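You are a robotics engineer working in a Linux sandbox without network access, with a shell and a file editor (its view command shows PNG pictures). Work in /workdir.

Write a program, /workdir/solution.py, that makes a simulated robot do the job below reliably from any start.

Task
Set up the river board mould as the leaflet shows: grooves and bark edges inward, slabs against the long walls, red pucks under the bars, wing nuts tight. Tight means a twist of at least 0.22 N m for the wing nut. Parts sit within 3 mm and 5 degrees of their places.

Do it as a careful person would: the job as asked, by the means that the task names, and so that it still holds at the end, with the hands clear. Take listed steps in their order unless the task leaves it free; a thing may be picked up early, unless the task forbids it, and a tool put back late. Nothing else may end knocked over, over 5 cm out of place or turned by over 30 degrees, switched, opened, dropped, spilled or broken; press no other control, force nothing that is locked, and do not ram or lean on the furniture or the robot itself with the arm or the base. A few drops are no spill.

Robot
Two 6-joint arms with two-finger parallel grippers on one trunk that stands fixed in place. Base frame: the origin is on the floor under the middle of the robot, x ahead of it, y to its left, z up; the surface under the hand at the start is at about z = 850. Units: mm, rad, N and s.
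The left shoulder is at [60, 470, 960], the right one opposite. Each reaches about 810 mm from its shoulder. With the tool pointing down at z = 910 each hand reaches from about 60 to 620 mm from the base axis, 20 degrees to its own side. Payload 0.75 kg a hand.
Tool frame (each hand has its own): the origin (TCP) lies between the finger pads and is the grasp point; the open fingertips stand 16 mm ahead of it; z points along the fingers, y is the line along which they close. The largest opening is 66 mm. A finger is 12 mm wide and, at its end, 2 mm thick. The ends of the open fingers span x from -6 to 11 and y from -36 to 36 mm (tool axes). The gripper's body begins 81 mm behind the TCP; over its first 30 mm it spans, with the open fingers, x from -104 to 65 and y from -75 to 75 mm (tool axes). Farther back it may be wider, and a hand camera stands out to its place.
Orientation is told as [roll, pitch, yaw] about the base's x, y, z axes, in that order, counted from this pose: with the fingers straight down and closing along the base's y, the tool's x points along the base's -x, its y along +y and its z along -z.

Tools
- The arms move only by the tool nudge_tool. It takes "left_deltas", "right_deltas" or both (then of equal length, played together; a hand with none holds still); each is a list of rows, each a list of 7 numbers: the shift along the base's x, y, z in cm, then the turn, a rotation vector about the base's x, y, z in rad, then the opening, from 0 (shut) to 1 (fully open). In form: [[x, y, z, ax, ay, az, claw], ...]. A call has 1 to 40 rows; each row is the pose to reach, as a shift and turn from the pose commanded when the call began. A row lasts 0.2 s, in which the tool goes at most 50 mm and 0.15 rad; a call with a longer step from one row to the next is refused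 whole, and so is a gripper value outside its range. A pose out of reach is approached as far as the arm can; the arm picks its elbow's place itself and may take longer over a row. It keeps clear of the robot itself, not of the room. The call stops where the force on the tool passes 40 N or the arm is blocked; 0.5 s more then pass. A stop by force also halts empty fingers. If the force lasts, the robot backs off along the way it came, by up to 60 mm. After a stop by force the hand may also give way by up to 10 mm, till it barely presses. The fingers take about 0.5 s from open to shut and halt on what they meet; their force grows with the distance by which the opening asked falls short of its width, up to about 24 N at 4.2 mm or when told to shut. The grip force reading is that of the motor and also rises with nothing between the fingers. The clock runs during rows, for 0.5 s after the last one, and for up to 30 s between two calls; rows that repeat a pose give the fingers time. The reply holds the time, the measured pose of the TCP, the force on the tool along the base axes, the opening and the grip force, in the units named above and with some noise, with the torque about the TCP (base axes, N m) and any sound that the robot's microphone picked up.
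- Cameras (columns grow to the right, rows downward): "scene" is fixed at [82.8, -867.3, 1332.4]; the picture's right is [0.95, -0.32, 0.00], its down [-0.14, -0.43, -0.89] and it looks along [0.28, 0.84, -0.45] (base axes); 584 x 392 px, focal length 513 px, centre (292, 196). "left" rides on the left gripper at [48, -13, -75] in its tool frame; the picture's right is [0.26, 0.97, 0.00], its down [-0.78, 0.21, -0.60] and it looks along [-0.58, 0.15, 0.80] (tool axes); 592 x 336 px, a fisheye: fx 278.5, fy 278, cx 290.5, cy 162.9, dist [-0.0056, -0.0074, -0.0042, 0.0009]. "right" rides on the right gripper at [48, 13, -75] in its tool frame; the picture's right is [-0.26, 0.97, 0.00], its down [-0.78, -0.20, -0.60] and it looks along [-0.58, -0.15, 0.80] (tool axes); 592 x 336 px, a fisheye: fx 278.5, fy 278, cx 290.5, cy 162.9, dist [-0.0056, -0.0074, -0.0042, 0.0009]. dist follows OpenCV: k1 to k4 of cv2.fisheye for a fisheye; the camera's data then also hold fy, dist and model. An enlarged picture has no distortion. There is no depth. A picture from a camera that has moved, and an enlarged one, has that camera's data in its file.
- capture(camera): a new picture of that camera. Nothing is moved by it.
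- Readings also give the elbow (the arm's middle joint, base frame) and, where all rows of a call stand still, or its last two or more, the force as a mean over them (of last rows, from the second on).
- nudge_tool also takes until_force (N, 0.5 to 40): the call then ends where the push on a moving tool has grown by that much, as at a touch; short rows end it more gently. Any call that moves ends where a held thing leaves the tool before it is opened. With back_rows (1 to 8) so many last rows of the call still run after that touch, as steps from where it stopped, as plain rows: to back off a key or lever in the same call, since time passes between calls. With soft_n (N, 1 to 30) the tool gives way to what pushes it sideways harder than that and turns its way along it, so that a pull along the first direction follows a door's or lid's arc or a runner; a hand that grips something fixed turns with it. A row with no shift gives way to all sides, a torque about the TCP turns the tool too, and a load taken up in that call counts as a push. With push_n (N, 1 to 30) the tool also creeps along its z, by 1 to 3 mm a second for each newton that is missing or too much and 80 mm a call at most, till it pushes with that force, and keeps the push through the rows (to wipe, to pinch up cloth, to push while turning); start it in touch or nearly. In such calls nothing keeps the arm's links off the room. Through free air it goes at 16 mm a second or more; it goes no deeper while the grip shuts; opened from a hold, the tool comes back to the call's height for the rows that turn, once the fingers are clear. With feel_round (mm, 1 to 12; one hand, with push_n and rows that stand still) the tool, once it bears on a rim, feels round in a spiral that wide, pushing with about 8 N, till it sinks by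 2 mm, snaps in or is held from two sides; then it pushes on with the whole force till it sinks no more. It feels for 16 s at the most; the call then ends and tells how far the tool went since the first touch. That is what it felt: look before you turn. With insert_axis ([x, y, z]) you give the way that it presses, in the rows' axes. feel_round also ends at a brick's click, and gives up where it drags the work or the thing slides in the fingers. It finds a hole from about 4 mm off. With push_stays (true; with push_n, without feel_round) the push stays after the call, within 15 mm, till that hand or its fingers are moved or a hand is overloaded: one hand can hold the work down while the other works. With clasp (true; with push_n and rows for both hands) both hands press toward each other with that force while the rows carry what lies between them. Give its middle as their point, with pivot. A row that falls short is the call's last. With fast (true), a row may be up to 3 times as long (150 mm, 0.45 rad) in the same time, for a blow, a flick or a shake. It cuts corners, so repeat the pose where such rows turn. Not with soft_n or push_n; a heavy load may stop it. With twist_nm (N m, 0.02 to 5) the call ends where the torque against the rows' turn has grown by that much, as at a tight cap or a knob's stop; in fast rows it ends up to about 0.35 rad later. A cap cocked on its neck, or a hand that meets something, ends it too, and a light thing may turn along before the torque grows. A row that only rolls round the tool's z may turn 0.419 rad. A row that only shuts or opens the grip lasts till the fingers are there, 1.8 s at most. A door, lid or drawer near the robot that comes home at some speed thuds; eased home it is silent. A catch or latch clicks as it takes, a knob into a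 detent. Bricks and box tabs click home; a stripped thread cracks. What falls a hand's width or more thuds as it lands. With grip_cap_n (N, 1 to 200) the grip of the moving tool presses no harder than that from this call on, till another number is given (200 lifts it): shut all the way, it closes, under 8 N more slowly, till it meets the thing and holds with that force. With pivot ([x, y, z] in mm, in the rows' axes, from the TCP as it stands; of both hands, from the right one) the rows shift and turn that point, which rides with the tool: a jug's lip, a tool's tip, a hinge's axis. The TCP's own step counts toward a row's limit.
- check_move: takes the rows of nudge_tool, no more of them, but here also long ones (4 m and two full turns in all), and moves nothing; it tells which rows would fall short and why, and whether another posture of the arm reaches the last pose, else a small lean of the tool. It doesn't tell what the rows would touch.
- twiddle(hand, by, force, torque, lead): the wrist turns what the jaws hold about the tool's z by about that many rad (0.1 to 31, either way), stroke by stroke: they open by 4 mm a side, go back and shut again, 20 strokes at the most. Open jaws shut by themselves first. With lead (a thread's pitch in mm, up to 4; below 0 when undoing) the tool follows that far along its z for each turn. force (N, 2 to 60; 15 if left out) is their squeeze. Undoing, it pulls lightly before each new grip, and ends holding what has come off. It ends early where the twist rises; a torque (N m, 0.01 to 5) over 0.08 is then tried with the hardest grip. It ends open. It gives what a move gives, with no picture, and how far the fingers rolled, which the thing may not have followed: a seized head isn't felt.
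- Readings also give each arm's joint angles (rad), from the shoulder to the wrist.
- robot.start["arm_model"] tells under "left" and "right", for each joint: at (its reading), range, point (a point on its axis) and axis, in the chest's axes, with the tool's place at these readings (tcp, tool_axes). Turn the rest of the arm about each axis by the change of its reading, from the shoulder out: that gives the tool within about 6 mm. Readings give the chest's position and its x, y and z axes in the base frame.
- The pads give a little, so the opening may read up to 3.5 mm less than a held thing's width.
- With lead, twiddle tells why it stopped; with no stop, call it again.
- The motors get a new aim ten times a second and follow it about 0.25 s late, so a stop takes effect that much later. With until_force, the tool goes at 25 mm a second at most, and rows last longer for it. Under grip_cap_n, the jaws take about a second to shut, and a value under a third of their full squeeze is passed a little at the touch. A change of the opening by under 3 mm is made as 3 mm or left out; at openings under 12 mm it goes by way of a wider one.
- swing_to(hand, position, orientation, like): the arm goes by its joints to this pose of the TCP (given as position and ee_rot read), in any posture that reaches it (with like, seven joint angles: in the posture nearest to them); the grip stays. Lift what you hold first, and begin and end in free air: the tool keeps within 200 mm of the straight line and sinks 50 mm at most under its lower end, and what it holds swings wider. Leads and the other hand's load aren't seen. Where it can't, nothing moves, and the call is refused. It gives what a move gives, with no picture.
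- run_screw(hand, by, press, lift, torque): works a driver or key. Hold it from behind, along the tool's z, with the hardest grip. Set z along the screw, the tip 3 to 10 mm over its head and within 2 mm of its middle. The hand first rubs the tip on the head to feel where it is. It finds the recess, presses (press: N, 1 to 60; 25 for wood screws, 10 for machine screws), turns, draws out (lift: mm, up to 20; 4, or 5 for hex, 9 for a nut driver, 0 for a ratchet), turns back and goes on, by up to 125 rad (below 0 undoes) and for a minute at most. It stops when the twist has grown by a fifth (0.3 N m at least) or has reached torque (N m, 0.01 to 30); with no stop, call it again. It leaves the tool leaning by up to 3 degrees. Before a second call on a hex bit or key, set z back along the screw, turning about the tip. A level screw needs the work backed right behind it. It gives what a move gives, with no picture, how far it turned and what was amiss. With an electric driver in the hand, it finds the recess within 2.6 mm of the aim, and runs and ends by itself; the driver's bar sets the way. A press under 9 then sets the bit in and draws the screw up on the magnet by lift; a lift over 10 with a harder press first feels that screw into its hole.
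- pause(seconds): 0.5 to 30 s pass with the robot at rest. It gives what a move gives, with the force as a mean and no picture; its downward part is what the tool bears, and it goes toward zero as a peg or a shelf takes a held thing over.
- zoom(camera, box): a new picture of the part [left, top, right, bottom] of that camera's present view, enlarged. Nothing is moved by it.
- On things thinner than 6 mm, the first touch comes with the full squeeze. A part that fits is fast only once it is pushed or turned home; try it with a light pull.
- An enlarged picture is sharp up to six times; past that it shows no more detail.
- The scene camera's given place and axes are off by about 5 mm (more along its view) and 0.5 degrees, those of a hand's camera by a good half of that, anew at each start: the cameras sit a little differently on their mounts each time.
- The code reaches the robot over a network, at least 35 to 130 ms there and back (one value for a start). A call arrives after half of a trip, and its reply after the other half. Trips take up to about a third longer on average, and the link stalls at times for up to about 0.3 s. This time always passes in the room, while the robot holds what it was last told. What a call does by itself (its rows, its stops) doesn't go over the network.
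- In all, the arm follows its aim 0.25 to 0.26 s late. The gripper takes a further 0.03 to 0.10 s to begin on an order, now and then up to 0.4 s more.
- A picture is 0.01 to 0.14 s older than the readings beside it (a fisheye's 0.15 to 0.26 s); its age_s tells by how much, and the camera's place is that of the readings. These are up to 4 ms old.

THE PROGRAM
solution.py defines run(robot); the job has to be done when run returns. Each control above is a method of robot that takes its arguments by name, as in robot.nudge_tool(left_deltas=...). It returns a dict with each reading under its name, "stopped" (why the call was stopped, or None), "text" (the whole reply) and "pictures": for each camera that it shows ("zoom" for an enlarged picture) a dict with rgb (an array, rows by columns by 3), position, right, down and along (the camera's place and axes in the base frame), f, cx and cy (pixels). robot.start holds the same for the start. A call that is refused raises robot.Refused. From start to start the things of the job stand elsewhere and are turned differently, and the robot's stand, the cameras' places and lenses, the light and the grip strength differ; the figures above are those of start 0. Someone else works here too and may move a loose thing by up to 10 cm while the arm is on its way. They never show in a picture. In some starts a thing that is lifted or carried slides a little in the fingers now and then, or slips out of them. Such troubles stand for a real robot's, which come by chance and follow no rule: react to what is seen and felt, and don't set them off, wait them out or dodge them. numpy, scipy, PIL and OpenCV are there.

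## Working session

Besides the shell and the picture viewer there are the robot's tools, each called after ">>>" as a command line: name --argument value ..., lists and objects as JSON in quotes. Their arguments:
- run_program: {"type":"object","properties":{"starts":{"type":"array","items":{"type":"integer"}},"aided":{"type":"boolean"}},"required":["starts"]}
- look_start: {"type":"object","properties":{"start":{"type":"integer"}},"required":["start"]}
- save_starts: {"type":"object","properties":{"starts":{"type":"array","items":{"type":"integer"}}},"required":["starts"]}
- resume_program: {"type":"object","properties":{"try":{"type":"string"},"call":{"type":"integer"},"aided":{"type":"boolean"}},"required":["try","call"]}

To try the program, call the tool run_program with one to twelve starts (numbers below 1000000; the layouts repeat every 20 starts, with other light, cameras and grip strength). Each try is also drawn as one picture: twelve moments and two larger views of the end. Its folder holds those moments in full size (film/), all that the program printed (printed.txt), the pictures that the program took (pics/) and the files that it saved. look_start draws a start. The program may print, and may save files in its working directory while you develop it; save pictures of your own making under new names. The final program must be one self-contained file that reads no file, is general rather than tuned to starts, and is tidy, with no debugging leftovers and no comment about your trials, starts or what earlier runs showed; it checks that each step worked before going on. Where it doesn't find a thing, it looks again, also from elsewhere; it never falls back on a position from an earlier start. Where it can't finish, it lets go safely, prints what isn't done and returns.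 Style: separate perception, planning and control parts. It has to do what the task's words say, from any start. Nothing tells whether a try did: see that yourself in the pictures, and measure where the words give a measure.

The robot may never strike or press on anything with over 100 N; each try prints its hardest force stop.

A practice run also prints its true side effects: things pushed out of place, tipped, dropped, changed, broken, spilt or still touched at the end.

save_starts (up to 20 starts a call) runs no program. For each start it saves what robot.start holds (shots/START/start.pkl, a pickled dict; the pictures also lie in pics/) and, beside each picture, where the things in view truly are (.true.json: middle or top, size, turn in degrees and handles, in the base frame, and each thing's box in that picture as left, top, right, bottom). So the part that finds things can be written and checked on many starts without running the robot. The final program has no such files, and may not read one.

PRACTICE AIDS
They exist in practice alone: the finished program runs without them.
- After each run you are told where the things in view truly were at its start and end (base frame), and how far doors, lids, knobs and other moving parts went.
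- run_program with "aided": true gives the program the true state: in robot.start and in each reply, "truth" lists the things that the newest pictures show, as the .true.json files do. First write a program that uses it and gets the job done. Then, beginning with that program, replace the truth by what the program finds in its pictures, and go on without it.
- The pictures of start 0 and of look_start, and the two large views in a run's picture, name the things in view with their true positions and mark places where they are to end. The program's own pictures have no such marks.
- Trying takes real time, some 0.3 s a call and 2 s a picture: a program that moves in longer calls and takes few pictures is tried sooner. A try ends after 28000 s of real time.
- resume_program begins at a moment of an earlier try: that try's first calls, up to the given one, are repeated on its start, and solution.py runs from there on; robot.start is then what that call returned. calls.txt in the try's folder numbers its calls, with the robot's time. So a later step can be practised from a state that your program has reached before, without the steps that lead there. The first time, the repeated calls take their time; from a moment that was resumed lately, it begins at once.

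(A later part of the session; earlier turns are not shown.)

```bash
cd /workdir; ls; wc -l src/*.py; ls runs | tail -30
```

```text
__pycache__
ba.py
build.py
dev.py
drive.py
ed.py
exp.py
harness.py
lg
lint.py
lr
mont.py
pics
rc
replay.py
rp
runs
shots
solution.py
src
start0
tmp
viz.py
   101 src/a_geometry.py
   179 src/b_shapes.py
   157 src/c_parts.py
   270 src/d_vision.py
    13 src/devlog.py
   101 src/e_arm.py
   271 src/f_scene.py
   248 src/g_search.py
   134 src/h_space.py
   364 src/i_plan.py
   241 src/j_motion.py
    64 src/k_survey.py
   401 src/l_work.py
   137 src/m_refind.py
    94 src/n_nuts.py
   182 src/o_job.py
  2957 total
034_start22
034_start24
034_start25
034_start32
035_start0
036_start0
037_start20
038_start41
038_start42
038_start43
038_start44
038_start45
038_start47
038_start48
038_start50
038_start51
038_start59
039_start60
040_start49
040_start53
040_start54
040_start55
040_start56
040_start58
040_start61
040_start62
040_start68
040_start70
040_start71
040_start79
```

```bash
cd /workdir; cat src/l_work.py
```

```text
from k_survey import *
# ======================================================================================
# Control 3: looking, travelling, picking up and putting down
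# ======================================================================================


class Lost(Setback):
    """A part isn't where it was thought to be."""

    def __init__(self, part):
        super().__init__(f'lost a {part.name}')
        self.part = part

    def __reduce__(self):  # dev
        return Lost, (self.part,)  # dev


def squared_up(grip, point, closing, play):
    """A part's pose in the tool's frame once the pads have centred it and turned it square, but for
    some play about its length."""
    closing, point = grip[:3, :3] @ closing, apply(grip, point)
    turn = rotvec(rot_between(closing, EY * np.sign(closing[1])))
    turn -= grip[:3, 0] * np.clip(turn @ grip[:3, 0], -play, play)
    return shifted(turned(grip, rot(turn), point), -EY * point[1])


def slack(part, size):
    """The covariance and pivot of a step that a part may have made, in the fingers or on what it stands on."""
    if part.hand:
        turns = [0.4 if part.kind is LONG else 0.1, 1.5 if part.shape.radius > 50 else 3, 0.1]
        return spread(np.array([1.2, 0.03, 1.2]) * size, np.array(turns) * size), TIP
    return spread([size, size, 0], [0, 0, size * 50 / part.shape.radius]), apply(part.T, part.shape.centre)


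def slips(part, far=False):
    """Larger steps that a part is apt to make, in its own frame: turns and slides in the fingers, or a nut's spin."""
    if not part.hand:
        return pose(R=axis_turns(2, np.arange(0, 180, 9 if part.kind is NUT and part.T[2, 2] > 0.9 and not far else 180) * DEG))
    if far:
        rolls, swings, shifts = (0,), np.array([-32, -20, -10, 10, 20, 32]), box_corners((0,), (0,), (-7, 0, 7))
    else:
        rolls, swings, shifts = (0, 7, -7, 14, -14) if part.kind is LONG else (0,), np.array([0, 6, -6, 12, -12, 20, -20]), np.zeros((1, 3))
    turns = [rot(np.array([roll, swing, 0]) * DEG) for swing in swings * (1 if part.shape.radius > 50 else 2) for roll in rolls]
    grips = [shifted(turned(part.grip, R, TIP), step) for R in turns for step in shifts]
    return inv(part.grip) @ np.array([*grips, *shifted(part.grip, box_corners((-5, 0, 5), (0,), (-6, 0, 5)) * (2 if far else 1))])


class Worker:
    def __init__(self, scene, arms):
        self.scene, self.arms, self.plate = scene, {arm.hand: arm for arm in arms}, scene.plate
        self.taken_at, self.taken_width, self.mould_checked, self.supports = None, 0, False, {}

    def relief(self):
        return Relief(self.scene.board, [part for part in self.scene.parts if not part.hand])

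    def jostled(self, size):
        """Allow for the mould's having been pushed by about size mm."""
        self.scene.loosen(self.plate, *slack(self.plate, size))
        for part in self.scene.parts:
            if part.place and WAYS[part.kind].play > 1:
                self.scene.loosen(part, *slack(part, min(size / 4, 0.3)))
            elif part.place and part.shape.radius > 50:
                self.scene.fix(part, self.plate, part.place, self.plate.T @ part.seat, WAYS[part.kind].play)

    def unsettle(self, part, size):
        """Allow for a part's having moved by about size mm. What sits firmly in the mould takes that along."""
        covariance, pivot = slack(part, size)
        if part.place and WAYS[part.kind].play < 1:
            self.scene.loosen(self.plate, *slack(self.plate, size))
            covariance = spread(0, [0, 0, 2.5 * size * (part.kind is NUT)])
        self.scene.loosen(part, covariance, pivot)

    def loaded_arm(self):
        return next((arm for arm in self.arms.values() if arm.hand.part), None)

    def fitted(self, shot, part):
        """A fit without the other parts that the shot doesn't bear out, and the support of the given part."""
        fit = self.scene.fit(shot, fingers=shot.opening > 5, wide=True)
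        fit.supports = {p: evenly_supported(fit, twin) for p, twin in fit.twins.items() if fit.support(twin)[1] >= 12}
        astray = [fit.twins[p] for p, support in fit.supports.items() if support < 0.25 and p is not part]
        fit.supports = {p: support for p, support in fit.supports.items() if fit.support(fit.twins[p])[1] >= 40}
        if astray:
            fit.leave_out(astray)
        trace('   fit', shot.hand.name, np.round(fit.support(), 2), fit.strayed()[:6] * [1, 1, 1, 57, 57, 57], [f'{p.name} {s:.2f}' for p, s in fit.supports.items()])
        return fit, evenly_supported(fit, fit.twins[part]) if part in fit.twins else 0.0

    def glance(self, arm):
        """Learn from a wide picture, and return it."""
        shot = arm.shoot_wide()
        fit = self.fitted(shot, arm.hand.part)[0]
        self.supports = fit.supports if fit.support()[0] > 0.45 else {part: 0 for part in fit.supports if part.place or part is self.plate}
        if fit.support()[0] > 0.45:
            self.scene.accept(fit)
        snapshot(shot.refresh(), self.scene.parts + shot.screens, 'look')
        return shot

    def mould_support(self):
        """How well the last wide picture bore the mould out."""
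        return np.mean([support for part, support in self.supports.items()
                        if part is self.plate or part.place and part.shape.radius > 50] or [1])

    def sight_mould(self, arm):
        """See that the mould is where it is thought to be, before the held part comes down on it."""
        checked, self.mould_checked = self.mould_checked, False
        for size, height in ((0, 0), (5, 0), (5, 70)):
            if size:
                self.jostled(size)
            if height:
                arm.rise(height)
            self.glance(arm)
            trace('   mould', round(self.mould_support(), 2))
            if self.mould_support() > (0.35 if checked else 0.5):
                return
        raise Lost(self.plate)

    def likeliest_slip(self, shot, part, T, steps):
        """The slip from the pose T after which the shot bears a part out best."""
        others, supports = [p for p in self.scene.parts if p is not part], []
        covariance, pivot = slack(part, 1.5)
        axes = own_axes(part.hand.tool) @ lever(pivot, part.grip[:3, 3]) if part.hand else lever(pivot, part.at)
        for step in steps:
            body = Body(part.name, part.shape, T @ step)
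            fit = Fit([shot], [body], [body], axes @ covariance @ axes.T + spread(0.2, 0.1), others).settle((5, 2))
            supports.append(evenly_supported(fit, body))
        trace('   slips', np.round(supports, 2))
        return steps[np.argmax(supports)]

    def observe(self, arm, part, size, points=None, least=0.4):
        """Learn from a picture of a part that may have moved by about size mm. Where that doesn't
        fit, wider steps and slips are tried. Returns whether the part was seen."""
        corners = apply(part.T, part.shape.corners)
        shot = arm.shoot(corners if points is None else np.vstack([corners, points]), 110)
        before, grip, was, best = self.scene.catch_up(shot), part.grip, part.T, None
        good = 0.6 if part.kind is NUT else 0.66
        for size, steps, enough in ((size, None, good), (2, slips(part), good), (4, None, least + 0.05), (2, slips(part, far=True), 0)):
            if steps is not None and len(steps) == 1:
                continue
            step = np.eye(4) if steps is None else self.likeliest_slip(shot, part, best[0].twins.get(part, part).T, steps)
            self.scene.covariance, part.T, part.grip = before.copy(), was @ step, grip @ step if part.hand else None
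            self.unsettle(part, size)
            if size > 3:
                self.scene.loosen_hand(arm.hand, spread(0.8, 0.2))
            if size > 3 and part.hand:
                self.scene.loosen(part, spread([0, 1, 0], [3, 0, 1]), TIP)
            fit, support = self.fitted(shot, part)
            if best is None or support > best[1] + (0.15 if part.hand and steps is not None else 0.1):
                best = fit, support, self.scene.covariance, part.T, part.grip
            if best[1] > enough:
                break
        fit, support, self.scene.covariance, part.T, part.grip = best
        if support > least:
            self.scene.accept(fit)
            trace('   saw', part.name, round(support, 2), step_between(was, part.T) * [1, 1, 1, 57, 57, 57])
        snapshot(shot.refresh(), self.scene.parts + shot.screens, 'see')
        return support > least

    def travel(self, arm, goal, opening=None, gap=22):
        """Go over everything to the joint angles goal, once the other arm is out of the way."""
        relief = self.relief()
        for other in self.arms.values():
            if other is not arm and not other.parked:
                self.park(other)
        arm.anchor()
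        arm.claw = arm.claw if opening is None else opening / FULL_OPENING
        arm.glide(route(arm.hand, relief, goal, tool_cloud(arm.hand, opening), gap), 0.55 if arm.hand.part else 0.75, hold=2)

    def park(self, arm):
        arm.park(route(arm.hand, self.relief(), arm.parking, tool_cloud(arm.hand))[:-1])

    def hover_height(self, arm, tool, opening, gap):
        return max(self.relief().rise(apply(tool, tool_cloud(arm.hand, opening)), 9), 0) + gap

    def hover(self, arm, tool, opening, gap):
        """The joint angles at which the tool is clear of everything, over the given pose."""
        return raised_angles(arm.hand, arm.hand.angles_for(tool), self.hover_height(arm, tool, opening, gap))

    def pick(self, move):
        arm, hand, part = self.arms[move.hand], move.hand, move.part
        small = part.shape.radius < 50
        self.travel(arm, self.hover(arm, part.T @ move.grasp, move.opening, 22), move.opening)
        expected = part.T
        if not self.observe(arm, part, 0.7, least=max(0.52 - 0.1 * part.setbacks, 0.28)):
            raise Lost(part)
        if norm(step_between(expected, part.T) * np.repeat([1, part.shape.radius * bool(part.kind.period)], 3)) > 6:
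            raise Setback('the part lies otherwise than planned for')
        tool = part.T @ turned(move.grasp, rot_z(0 if part.kind.period else -step_between(expected, part.T)[5]), np.zeros(3))
        fingers = apply(tool, gripper_clouds(round(move.opening))[0])
        grounded = part.kind is WASHER and fingers[:, 2].min() > part.at[2] - 1.2
        if grounded:
            tool = shifted(tool, (part.at - fingers[fingers[:, 2] < fingers[:, 2].min() + 0.9].mean(0)) * [1, 1, 0])
        height = self.hover_height(arm, tool, move.opening, 12)
        arm.home_in(hand.tool_at(self.hover(arm, tool, move.opening, 12)), 2.5, height=7, tries=4)
        arm.through([lifted(tool, 1)])
        if not arm.home_in(tool, 1.2 if small else 2.0, height=1.5 if small else 2.5, tries=5):
            trace('   blocked')
            raise Lost(part)
        if grounded:
            arm.press(lambda: arm.misses(tool, TIP)[2] + 1, 2.5)
        skew = np.arcsin(min(norm(np.cross(part.T[:3, :3] @ move.closing, hand.tool[:3, 1])), 1)) / DEG
        arm.set_opening(0)
        trace('   shut', hand.opening, move.width, 'skew', round(skew, 1))
        if abs(hand.opening - move.width + 0.5) > 3.5:
            arm.set_opening(move.opening)
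            raise Lost(part)
        play = (6 + 3 * max(hand.opening - move.width - 0.2, 0)) * DEG if skew > 5 else 0
        self.scene.attach(part, hand, squared_up(inv(hand.tool) @ part.T, move.point, move.closing, play))
        wobble = 1.5 if small else 0.4
        self.scene.loosen(part, spread([1 + skew / 15, 0.4, 1 + skew / 12], [wobble + skew / 7, 1 + skew / 10, wobble + skew / 20]), TIP)
        self.taken_at, self.taken_width = hand.tool, hand.opening
        slide = plan_slide(hand, self.relief(), SHOULDER_TORQUE - 0.15 * part.setbacks)
        if slide.any():
            trace('   slide in', slide)
            arm.relax()
            arm.through([shifted(hand.tool, slide)], 0.15, free=False)
        arm.bearing, self.taken_at = True, hand.tool
        arm.rise(max(height + 10, self.hover_height(arm, hand.tool, None, 12) * slide.any()))
        self.check_load(arm, 1)

    def holds(self, arm):
        return abs(arm.hand.opening - self.taken_width) < 5

    def check_load(self, arm, slip, points=None):
        """See how the held part sits, as it may have slid in the fingers."""
        part = arm.hand.part
        if not self.holds(arm) or not self.observe(arm, part, slip, points):
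            raise Lost(part)

    def put(self, place, stopovers=None):
        """Put the held part in its place, or else down in one of the given poses."""
        arm = self.loaded_arm()
        hand, part = arm.hand, arm.hand.part
        way, entry = WAYS[part.kind], place.entry if place else 10
        T, cost = best_release(hand, self.relief(), place.poses(self.plate.T) if place else alike(part.kind, stopovers).reshape(-1, 4, 4), entry + 5)
        trace('   release cost', cost)
        if not np.isfinite(cost):
            raise Setback('the grip does not suit the place')
        local = inv(self.plate.T) @ T
        targets = apply(lifted(T, entry), way.keys)
        over = hand.tool_at(self.hover(arm, T @ inv(part.grip), None, 18))
        if place:
            over = lookout(hand, over, targets)
        self.travel(arm, self.hover(arm, over, None, max(0, 18 + self.relief().rise(apply(over, tool_cloud(hand)), 9))))
        self.check_load(arm, 1, targets)
        if place:
            self.sight_mould(arm)
        if place and part.kind is not PUCK:
            self.lead_in(arm, place, local)
        else:
            height = self.finger_room(hand, self.plate.T @ local) + 3
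            tool = lifted(self.plate.T @ local, height + 1) @ inv(part.grip)
            arm.through([hand.tool_at(self.hover(arm, tool, None, 10)), lifted(tool, 3)])
            self.check_load(arm, 0.3)
            arm.home_in(lifted(self.plate.T @ local, height) @ inv(part.grip), way.tolerance if place else 2.5, apply(part.grip, way.keys), 1.7, 8)
        self.set_down(arm, local, way.fall if place else 6)
        self.let_go(arm, place, local)

    def finger_room(self, hand, T):
        """How far the held part has to stay over the pose T, for the fingers to have room to open."""
        fingers = apply(T @ inv(hand.part.grip), gripper_clouds(round(hand.opening + 7))[0])
        return np.clip(self.relief().rise(fingers, 1.5) + 1, 0, 12)

    def sinking(self, arm, T):
        """How far both ends of the held part are below where they would be at the pose T."""
        part = arm.hand.part
        misses = arm.misses(T @ inv(part.grip), apply(part.grip, WAYS[part.kind].keys))
        trace('      misses', misses.ravel())
        return misses[:, 2].min()

    def lead_in(self, arm, place, local):
        """Start the held part into its place."""
        hand, part, way = arm.hand, arm.hand.part, WAYS[arm.hand.part.kind]

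        def entry():
            return lifted(self.plate.T @ local, place.entry)

        def tool(row, signs):
            return way.pose(entry(), row, *signs) @ inv(part.grip)

        choices = sorted(itertools.product((1, -1), repeat=2), key=lambda signs: strain(hand.chain, hand.angles_for(tool(way.start, signs))))
        for attempt in range(3 if len(way.steps) else 5):
            signs = choices[(attempt + 3 * part.setbacks) // 2 % 3]
            arm.through([hand.tool_at(self.hover(arm, tool(way.start, signs), None, 6)), lifted(tool(way.start, signs), 2)])
            self.check_load(arm, 0.3)
            arm.home_in(tool(way.start, signs), way.tolerance, apply(part.grip, way.keys), tries=8)
            if len(way.steps):
                self.wedge_in(arm, way, functools.partial(tool, signs=signs))
            else:
                self.peg_in(arm, entry())
            self.jostled(0.7)
            self.check_load(arm, 1)
            if self.sinking(arm, entry()) > (8 if len(way.steps) else 3):
                return
            arm.relax()
            arm.rise(max(self.sinking(arm, entry()), 0) + 12)
            self.check_load(arm, 1)
        raise Setback('found no way in')

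    def peg_in(self, arm, entry):
        """Press the held part lightly on the studs, and rub it round on them if it doesn't sink."""
        sinking, step = functools.partial(self.sinking, arm, entry), 3 if arm.hand.part.kind is WASHER else 4.5
        if not arm.press(sinking, step, 4.5):
            pressed = arm.hand.tool_at(arm.aim)
            arm.through([*shifted(pressed, np.array(SPIRAL)), lifted(pressed, -1)], 0.06, free=False, hold=2)
            if sinking() > 2:
                arm.press(sinking, step, 4.5)

    def wedge_in(self, arm, way, tool):
        """Dip one corner of the held part into the gap, slide it up to the sides, and level it."""
        row = way.start
        for step in way.steps:
            if step[2:].any():
                row = row + step
                arm.through([tool(row)], 0.08, free=False)
            else:
                row = row + unit(step) * arm.slide(unit((tool(row + step) - tool(row))[:3, 3]), norm(step))

    def set_down(self, arm, local, early):
        """Lower the held part straight down to the height of the pose local in the mould's frame, or as
        far as the fingers can go with it. It may come to rest so many mm early."""
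        hand, part, T = arm.hand, arm.hand.part, self.plate.T @ local
        tilted = part.kind in (WASHER, NUT)
        T = stepped(T, step_between(T, part.T) * [1, 1, 0, tilted, tilted, 1])
        T, last = lifted(T, self.finger_room(hand, T)), -np.inf
        if part.kind is not PUCK:
            arm.through([T @ inv(part.grip)], 0.15, free=False)
        arm.bearing = False
        for depth in (1, 4, 7, 10):
            if part.kind is PUCK:
                arm.dip(-self.sinking(arm, T))
            else:
                arm.through([lifted(T, -depth) @ inv(part.grip)], 0.1, free=False)
            if self.sinking(arm, T) <= -early:
                self.check_load(arm, 1)
            sunk = self.sinking(arm, T)
            if sunk > -1.5 or -early < sunk < last + 0.7:
                return
            last = sunk
        raise Setback('the part does not go down')

    def let_go(self, arm, place, local):
        hand, part = arm.hand, arm.hand.part
        arm.relax()
        self.scene.detach(part)
        self.scene.set_level(part, self.plate.T @ local)
        self.jostled(0.4)
        if place:
            play, T = WAYS[part.kind].play, self.plate.T @ local
            T = T if part.shape.radius > 50 else pose(T[:3, 3], part.T[:3, :3])
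            self.scene.fix(part, self.plate, place, part.T if play > 1 else T, play)
        arm.set_opening(hand.opening + 7)
        arm.rise(self.hover_height(arm, hand.tool, None, 25))
        if not self.observe(arm, part, 0 if place else 1.5):
            raise Lost(part)
        trace('   placed', step_between(local, inv(self.plate.T) @ part.T) * [1, 1, 1, 57, 57, 57])

    def on_stud(self, part):
        local = apply(inv(self.plate.T), part.at)
        return part.kind in (WASHER, NUT) and norm(np.abs(local[:2]) - [STUD_X, STUD_Y]) < 3 and local[2] < STUD_TOP - 4

    def put_back(self, arm):
        """Let go of a part whose pose in the fingers isn't known, low over the spot that it was taken from."""
        hand, part = arm.hand, arm.hand.part
        tool = lifted(self.taken_at, 3 if part.shape.radius > 50 else 9)
        self.travel(arm, self.hover(arm, tool, None, 30), gap=22 + part.shape.radius / 4)
        arm.home_in(hand.tool_at(self.hover(arm, tool, None, 30)), 4, height=10, tries=2)
        arm.through([tool], 0.1)
        self.drop(arm)

    def drop(self, arm):
        """Open the fingers and take it that the hand is empty."""
        self.scene.detach(arm.hand.part)
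        arm.bearing = False
        arm.set_opening(max(arm.hand.opening + 8, 14))
        arm.rise(50)

    def push(self, slab):
        """Push a slab towards its long wall, with shut fingers at its bark."""
        plan = plan_push(self.scene.hands, self.relief(), self.plate.T, slab)
        if plan is None:
            raise Setback('no hand reaches the bark')
        hand, tool, direction, gap, away = plan
        arm, grip = self.arms[hand], inv(slab.T) @ tool
        self.travel(arm, self.hover(arm, tool, 50, 18), 50)
        if not self.observe(arm, slab, 0.3):
            raise Lost(slab)
        tool = slab.T @ grip
        arm.set_opening(0)
        arm.home_in(hand.tool_at(self.hover(arm, tool, 0, 10)), 2.5, height=7, tries=4)
        arm.through([tool])
        arm.home_in(tool, 2.5, height=2.5, tries=3)
        origin = hand.tool[:3, 3]
        arm.slide(direction, gap + away + 4, lag=5.5, first=gap + away - 6)
        pushed = (hand.tool[:3, 3] - origin) @ direction
        arm.through([shifted(hand.tool, -4 * direction)])
        arm.rise(self.hover_height(arm, hand.tool, 50, 25))
        arm.set_opening(50)
        self.scene.fix(slab, self.plate, slab.place, self.plate.T @ shifted(slab.place.T, slab.place.offset / SLAB_GAP * np.clip(gap + away - 6 - pushed, 0.3, gap)), 1.5)
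        self.jostled(1.2)
        if not self.observe(arm, slab, 1):
            raise Lost(slab)
        trace('   pushed', pushed, slab_gaps(self.plate.T, slab))
```

```bash
cd /workdir; cat src/m_refind.py src/o_job.py src/n_nuts.py
```

```text
from l_work import *
# ======================================================================================
# Control 4: looking for parts that have gone astray
# ======================================================================================


def fallen(kind, T, relief):
    """The pose in which a part comes to rest if it is let fall from T."""
    up = np.abs(T[2, :3]).argmax()
    centre = apply(T, kind.shape.centre)
    T = turned(T, rot_between(T[:3, up] * np.sign(T[2, up]), EZ), centre)
    points = apply(T, kind.shape.cloud)
    points[:, 2] = relief.at(points) - (points[:, 2] - points[:, 2].min())
    planes = ConvexHull(np.vstack([points, centre - 900 * EZ]), qhull_options='QJ').equations
    planes = np.vstack([planes[planes[:, 2] > 0.3], [0, 0, 1, -1e4]])
    heights = -(planes[:, :2] @ centre[:2] + planes[:, 3]) / planes[:, 2]
    T = turned(T, rot_between(EZ, planes[heights.argmin(), :3]), centre)
    return lifted(T, relief.rise(apply(T, kind.shape.cloud), 0))


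class Finder:
    def __init__(self, worker):
        self.worker, self.scene, self.plate = worker, worker.scene, worker.plate
        self.best_supports = {}

    def look(self, target, distance, yaw, arm=None):
        """A wide picture of a point, by the given arm or else by the nearer one."""
        arm = arm or min(self.worker.arms.values(), key=lambda arm: norm(arm.chain.shoulder - target) + 80 * arm.parked)
        goals = viewpoints(arm.hand, target, distance, yaw * DEG)
        if not goals:
            return []
        self.worker.travel(arm, goals[0], FULL_OPENING)
        shot = self.worker.glance(arm)
        for part, support in self.worker.supports.items():
            self.best_supports[part] = max(support, self.best_supports.get(part, 0))
        return [shot]

    def strays(self):
        """The loose parts that the looks since the last call should have shown, and didn't."""
        supports, self.best_supports = self.best_supports, {}
        return [part for part in self.scene.parts if supports.get(part, 1) < 0.25 and not part.place and part is not self.plate]

    def relocate(self, shots):
        """Seek the mould anew: by a long wall that stands on it, or else by the bare plate."""
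        walls = [part for part in self.scene.parts if part.kind is LONG and part.place]
        region = np.c_[circle(160, 16, self.plate.at[:2]), np.zeros(16)]
        poses = [body.T @ pose(R=rot_z(turn)) @ inv(wall.seat) for wall in walls[:1] for turn in (0, np.pi)
                 for body in seek(LONG, shots, region, [self.plate.at[2]], [], 2)] or [find_plate(shots, self.plate.at[2])[1]]
        poses = [T @ pose(R=rot_z(np.pi * (T[:3, 0] @ self.plate.T[:3, 0] < 0))) for T in poses]
        self.scene.move_plate(min(poses, key=lambda T: norm(T[:3, 3] - self.plate.at)))

    def check_mould(self):
        """Look the mould over, as it may have been pushed. Returns whether it was found."""
        shots = []
        for size, yaw, least in ((4, 0, 0.6), (8, 80, 0.6), (8, -50, 0.55), (12, 30, 0.5), (12, -80, 0.45), (8, 0, 0.45)):
            self.worker.jostled(size)
            shots += self.look(self.plate.at, 300, yaw)
            trace('   mould', round(self.worker.mould_support(), 2))
            if self.worker.mould_support() > least:
                self.worker.mould_checked = True
                return True
            if len(shots) > 1 and self.worker.mould_support() < 0.4:
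                self.relocate([shot.refresh() for shot in shots])
        return False

    def levels(self, kind, region):
        """The heights that a part may lie on within a region."""
        board = self.scene.board[2, 3] + BOARD_TOP
        low, high = region.min(0), region.max(0)
        heights = self.worker.relief().at(box_corners(np.linspace(low[0], high[0], 40), np.linspace(low[1], high[1], 40), (0,)))
        mould = [self.plate.at[2] + z for z in (0, SLAB_HEIGHT, LONG_WALL[2], BAR_TOP, TABLE_TOP)]
        return [board + h for h in kind.heights] + [z for z in mould if (np.abs(heights - z) < 1.5).mean() > 0.004]

    def take_in(self, bodies, kind, shots):
        parts = [Part(kind, body.T) for body in bodies]
        for part in parts:
            self.scene.add(part, resting_spread(part))
            trace('   found', part.name, part.at, heading(part.T[:3, 0]) / DEG, part.T[:3, 2])
        for shot in shots if parts else []:
            fit = self.worker.fitted(shot, parts[0])[0]
            if fit.support()[0] > 0.45:
                self.scene.accept(fit)
        return parts

    def where_it_fell(self, kind, T, shots):
        """The best of the poses that a part may have come to after a fall from T, if the shots bear it out."""
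        relief, random, results = self.worker.relief(), np.random.default_rng(0), []
        for scatter in np.linspace(0, 1, 24):
            step = random.normal(size=6) * scatter * [10, 10, 0, 0, 0, 8 / kind.shape.radius]
            rolled = turned(T, rot(T[:3, 0] * random.choice([0, 0, 0, 1, -1]) * np.pi / 2), apply(T, kind.shape.centre))
            results.append(tried(kind, fallen(kind, stepped(rolled, step), relief), shots, self.scene.parts, 3))
        return max(results, key=lambda result: result[0])

    def where_it_belongs(self, lost, places, shots):
        """The poses that a part may have in the places next to it, and how well the shots bear them out."""
        poses = [lost.T @ step for step in slips(lost)] if lost.place else []
        for place in places:
            if place.kind is lost.kind and not lost.place and norm(apply(self.plate.T, place.T[:3, 3])[:2] - lost.at[:2]) < 45:
                poses += list(place.poses(self.plate.T)[:12 if lost.kind is NUT else 1])
        results = [tried(lost.kind, T, shots, self.scene.parts, 0.5) for T in poses]
        return [(support + 0.1, body) for support, body in results]

    def refind(self, lost, vacant):
        """Look for a part round where it was last known to be. Returns it in a list, if it is found."""
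        kind, centre = lost.kind, apply(lost.T, lost.shape.centre)
        self.scene.remove(lost)
        centre[2] = self.worker.relief().at(centre) + 10
        region = np.c_[circle(135, 16, centre[:2]), np.zeros(16)]
        shots, distance = [], 330 if kind.shape.radius > 50 else 260
        for looks in ([(0, 0, 0), (0, 0, 80)], [(60, 70, 0), (-70, 60, -70), (-60, -70, 0), (70, -60, 70)]):
            shots += [shot for x, y, yaw in looks for shot in self.look(centre + [x, y, 0], distance, yaw)]
            shots = [shot.refresh() for shot in shots]
            results = [(tried(kind, body.T, shots, self.scene.parts, 1)[0], body)
                       for body in seek(kind, shots, region, self.levels(kind, region), list(self.scene.parts), 1)]
            results += self.where_it_belongs(lost, vacant, shots)
            if all(support < 0.75 for support, _ in results):
                results.append(self.where_it_fell(kind, lost.T, shots))
            support, body = max(results, key=lambda result: result[0])
            trace('   refind', [round(r[0], 2) for r in results])
            if support > (0.7 if len(looks) == 2 else 0.55):
                found = self.take_in([body], kind, shots)
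                found[0].setbacks = lost.setbacks
                return found
        return []

    def sweep(self, kind, count, attempt):
        """Look over the whole board for so many more parts of a kind."""
        shots = []
        for arm in reversed(self.worker.arms.values()):
            for x, y, distance, yaw in BOARD_LOOKS[arm.hand.name]:
                shots += self.look(apply(self.scene.board, (x + 30 * attempt, y - 25 * attempt, 0)), distance - 40, yaw + 25 * attempt, arm)
            region = apply(self.scene.board, box_corners((-720, 560), (-130, 260), (0,)))
            bodies = seek(kind, [shot.refresh() for shot in shots], region, self.levels(kind, region), list(self.scene.parts), count,
                          0.5 - 0.07 * attempt)
            if self.take_in(bodies, kind, shots):
                return True
        return False
from n_nuts import *
# ======================================================================================
# The job
# ======================================================================================

MOST_SETBACKS, MOST_ACTIONS = 14, 60
PLACE_SHIFT, PLACE_TURN = 3.0, 5 * DEG


class Unfinished(Exception):
    """The job can't be taken any further."""


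class Job:
    def __init__(self, robot):
        self.robot, self.scene, self.steps = robot, Scene(robot.start), leaflet()
        self.arms = [Arm(robot, self.scene, hand) for hand in self.scene.hands]
        self.worker = self.finder = None
        self.at_mould, self.lost = False, []

    def begin(self):
        Survey(self.scene, self.arms).run()
        self.worker = Worker(self.scene, self.arms)
        self.finder = Finder(self.worker)

    def occupant(self, place):
        return next((part for part in self.scene.parts if part.place is place), None)

    def vacant(self, places):
        return [place for place in places if not self.occupant(place)]

    def loose(self, kind):
        return [part for part in self.scene.parts if part.kind is kind and not part.place]

    def adopt(self, part, places):
        """Take a part that was found again as placed, if it lies in one of the places."""
        for place in places:
            step = misplacement(self.scene.plate.T, part, place)
            step[:3] -= place.offset * np.clip(step[:3] @ place.offset / max(place.offset @ place.offset, 1), 0, 1.3)
            if place.kind is part.kind and norm(step[:3]) < PLACE_SHIFT and norm(step[3:]) < (PLACE_TURN if part.shape.radius > 50 else 12 * DEG):
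                self.scene.fix(part, self.scene.plate, place, part.T, WAYS[part.kind].play)

    def bring(self, vacant):
        """Make one move that takes a part to, or nearer to, one of the vacant places."""
        kind = vacant[0].kind
        vacant = [place for place in vacant if place.kind is kind]
        if not self.loose(kind) and not any(self.finder.sweep(kind, len(vacant), attempt) for attempt in range(3)):
            raise Unfinished(f'no {kind.name} was found')
        move = plan_move(self.scene, vacant)
        if move is None:
            trace('   no plan')
            raise Lost(self.loose(kind)[0])
        trace('=== move', move.part.name, move.hand.name, 'place' if move.place else 'stop', round(move.cost, 1), move.point, 'lean', round(np.arccos(-(move.part.T @ move.grasp)[2, 2]) / DEG))
        try:
            self.worker.pick(move)
            self.at_mould = bool(move.place)
            self.worker.put(move.place, move.stopover)
        except Setback:
            move.part.setbacks += 1
            raise

    def advance(self, places):
        """Do the next thing that a step of the leaflet still needs. Returns False if it needs nothing."""
        mould, self.at_mould = self.scene.plate.T, True
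        for part in filter(None, map(self.occupant, places)):
            allowed = min(1.8 + 0.25 * part.place.retouches, PLACE_SHIFT)
            if part.kind in SLABS and slab_gaps(mould, part).max() > allowed - 0.3:
                part.place.retouches += 1
                self.worker.push(part)
                return True
            if part.kind is PUCK and norm(misplacement(mould, part, part.place)[:2]) > allowed:
                part.place.retouches += 1
                self.scene.free(part)
            if part.kind is NUT and not part.tight:
                Screwing(self.worker, part).run()
                return True
        vacant, self.at_mould = self.vacant(places), False
        if vacant:
            self.bring(vacant)
        return bool(vacant)

    def unload(self, gently):
        """Get both hands empty and clear. A held part is set down properly if it can be seen in the
        fingers, and else let go of where it was taken from."""
        worker = self.worker
        for arm in self.arms:
            if not arm.parked:
                arm.relax()
        arm = worker.loaded_arm()
        if arm:
            part = arm.hand.part
            self.lost.append(part)
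            if arm.hand.opening < 1 or worker.on_stud(part):
                worker.drop(arm)
            else:
                arm.rise(worker.hover_height(arm, arm.hand.tool, None, 15))
                if gently and worker.holds(arm) and worker.observe(arm, part, 3):
                    worker.put(None, stopovers(self.scene, part))
                    self.lost = [other for other in self.lost if other is not part]
                else:
                    worker.put_back(arm)
        for arm in self.arms:
            if not arm.parked:
                arm.rise(worker.hover_height(arm, arm.hand.tool, None, 15))

    def recover(self, places, in_a_row):
        """Clear up after a setback, and find what was lost or moved in it."""
        self.worker.jostled(1.5)
        self.unload(in_a_row < 3 and self.scene.plate not in self.lost)
        if self.at_mould and not self.finder.check_mould():
            raise Unfinished('the mould was not found again')
        self.at_mould = False
        self.finder.strays()
        for _ in range(2):
            for part in self.lost:
                if part in self.scene.parts and part is not self.scene.plate:
                    for found in self.finder.refind(part, self.vacant(places)):
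                        self.adopt(found, self.vacant(places))
            self.lost = self.finder.strays()
        self.lost = []

    def complete(self, places):
        """Do one step of the leaflet."""
        count = in_a_row = 0
        for _ in range(MOST_ACTIONS):
            checkpoint('s', (self, places, in_a_row))
            try:
                if in_a_row:
                    self.recover(places, in_a_row)
                    in_a_row = 0
                elif not self.advance(places):
                    return
            except Unfinished:
                raise
            except Exception as setback:
                trace('!!! SETBACK', setback, '' if isinstance(setback, Setback) else 'CRASH' + __import__('traceback').format_exc())
                self.lost += [setback.part] if isinstance(setback, Lost) else []
                count, in_a_row = count + 1, in_a_row + 1
                if count > MOST_SETBACKS:
                    break
        raise Unfinished(f'a {places[0].kind.name} would not go in place')

    def faults(self):
        """What isn't as the leaflet shows."""
        for place in itertools.chain(*self.steps):
            part = self.occupant(place)
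            step = part and misplacement(self.scene.plate.T, part, place)
            if not part or norm(step[:3]) > PLACE_SHIFT or norm(step[3:]) > PLACE_TURN:
                yield f'a {place.kind.name} is not in its place'
            elif part.kind is NUT and not part.tight:
                yield 'a wing nut is not tight'

    def finish(self):
        """Leave the hands empty and clear, after a last look at the mould."""
        self.unload(False)
        for yaw in (0, 80):
            self.finder.look(self.scene.plate.at, 300, yaw)
        for arm in self.arms:
            if not arm.parked:
                self.worker.park(arm)

    def run(self):
        try:
            self.begin()
            for places in self.steps:
                self.complete(places)
        except Exception as reason:
            trace('CRASH', __import__('traceback').format_exc())
            print('Stopped:', reason)
        for _ in range(3 if self.worker else 0):
            try:
                self.finish()
                break
            except Exception as reason:
                print('While clearing up:', reason)
        faults = sorted(set(self.faults()))
        trace('FINAL', faults, *[f'\n   FINAL {p.name} {misplacement(self.scene.plate.T, p, p.place) * [1, 1, 1, 57, 57, 57]}' for p in self.scene.parts if p.place])
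        print(f'Not done: {"; ".join(faults)}.' if faults else 'The mould is set up.')


def run(robot):
    Job(robot).run()
from m_refind import *
# ======================================================================================
# Control 5: running the wing nuts down, with the fingers as a fork round the hub
# ======================================================================================

PITCH, MOST_STROKES = 1.25, 24
TOUCH_TWIST, TIGHT_TWIST = 0.25, 0.55
FORK_GAP, FORK_CLEAR = 22.0, 53.0
FORK_POINT, NUT_POINT = np.array([0.0, 0.0, 9.0]), np.array([0.0, 0.0, 16.0])
STROKE_END, WINGS_FREE, WINGS_DRIVEN = 1.9, 0.15, 0.8


def wing_angle(hand, angles, nut):
    """By how much a nut's wings are behind the tool's x, for a tool that turns clockwise."""
    return wrap(heading(nut.T[:3, 0]) - heading(hand.tool_at(angles)[:3, 0]), np.pi)


def fork_angles(hand, nut):
    """The joint angles at which a stroke on a nut starts, and their cost. The last joint's axis passes
    through the nut as steeply as it can, and the wings stand clear of the fingers."""
    leans, point = np.arange(0, 30, 1.0) * DEG, apply(nut.T, NUT_POINT)
    R = rot_z(heading(point - hand.chain.shoulder)) @ axis_turns(1, -leans) @ TOOL_DOWN
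    angles = hand.angles_for(pose(point - R @ FORK_POINT, R))
    costs = strain(hand.chain, angles) + 25 * leans ** 2
    best = angles[costs.argmin()]
    best[5] = wrap(best[5] + WINGS_FREE - wing_angle(hand, best, nut) + 1.1, np.pi) - 1.1
    return best, costs.min()


class Screwing:
    """Half a turn at each stroke: the fingers close to a fork and roll, then open and roll back."""

    def __init__(self, worker, nut):
        self.worker, self.nut = worker, nut
        self.hand = min(worker.arms, key=lambda hand: fork_angles(hand, nut)[1])
        self.arm = worker.arms[self.hand]

    @property
    def start(self):
        return self.hand.tool_at(fork_angles(self.hand, self.nut)[0])

    @property
    def height(self):
        """How far the nut is over its seat."""
        return misplacement(self.worker.plate.T, self.nut, self.nut.place)[2]

    def approach(self):
        worker, arm = self.worker, self.arm
        worker.travel(arm, worker.hover(arm, self.start, FORK_CLEAR, 15), FORK_CLEAR)
        if not worker.observe(arm, self.nut, 0.3):
            raise Lost(self.nut)
        arm.through([self.start])

    def pull(self):
        """Turn on in small steps till the twist at rest is well over what counts as tight."""
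        for _ in range(14):
            if self.arm.twist > TIGHT_TWIST or self.hand.angles[5] > self.hand.chain.limits[1, 5] - 0.15:
                break
            self.arm.roll(0.08)
            trace('      pull', round(self.hand.angles[5], 3), round(self.arm.twist, 2))
        return self.arm.twist > TIGHT_TWIST

    def stroke(self):
        """Returns whether the stroke was held up, and whether the nut has come tight."""
        arm, hand, nut = self.arm, self.hand, self.nut
        miss = arm.misses(self.start, FORK_POINT)
        if norm(miss[:2]) > 2 or abs(miss[2]) > 3 or abs(wing_angle(hand, hand.angles, nut) - WINGS_FREE) > 0.3:
            arm.home_in(self.start, 1.5, FORK_POINT[None], 2.5, 3)
        driven_from = hand.angles[5] + WINGS_DRIVEN - wing_angle(hand, hand.angles, nut)
        arm.claw = FORK_GAP / FULL_OPENING
        stopped = arm.roll(STROKE_END - hand.angles[5], 0.39 if self.height > 1.6 else 0.18, wait=2, twist_nm=TOUCH_TWIST)
        tight = stopped and self.height < 2 and self.pull()
        turn = max(hand.angles[5] - driven_from, 0)
        nut.T = lifted(nut.T @ pose(R=rot_z(-turn)), -min(turn * PITCH / (2 * np.pi), max(self.height, 0)))
        self.worker.scene.loosen(nut, spread([0, 0, 0.4], [0, 0, 8]))
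        arm.claw = FORK_CLEAR / FULL_OPENING
        arm.roll(-0.4 if tight else fork_angles(hand, nut)[0][5] - hand.angles[5], wait=2)
        trace('   stroke', stopped, tight, round(turn, 2), round(self.height, 2))
        return stopped, tight

    def run(self):
        self.approach()
        for _ in range(MOST_STROKES):
            stopped, tight = self.stroke()
            if stopped or not self.worker.observe(self.arm, self.nut, 0):
                self.arm.rise(45)
                self.worker.jostled(1)
                if not self.worker.observe(self.arm, self.nut, 0.3):
                    raise Lost(self.nut)
                self.nut.tight = tight and self.height < 1.2
                if self.nut.tight:
                    return
                self.approach()
        raise Setback('a nut does not run down')
```

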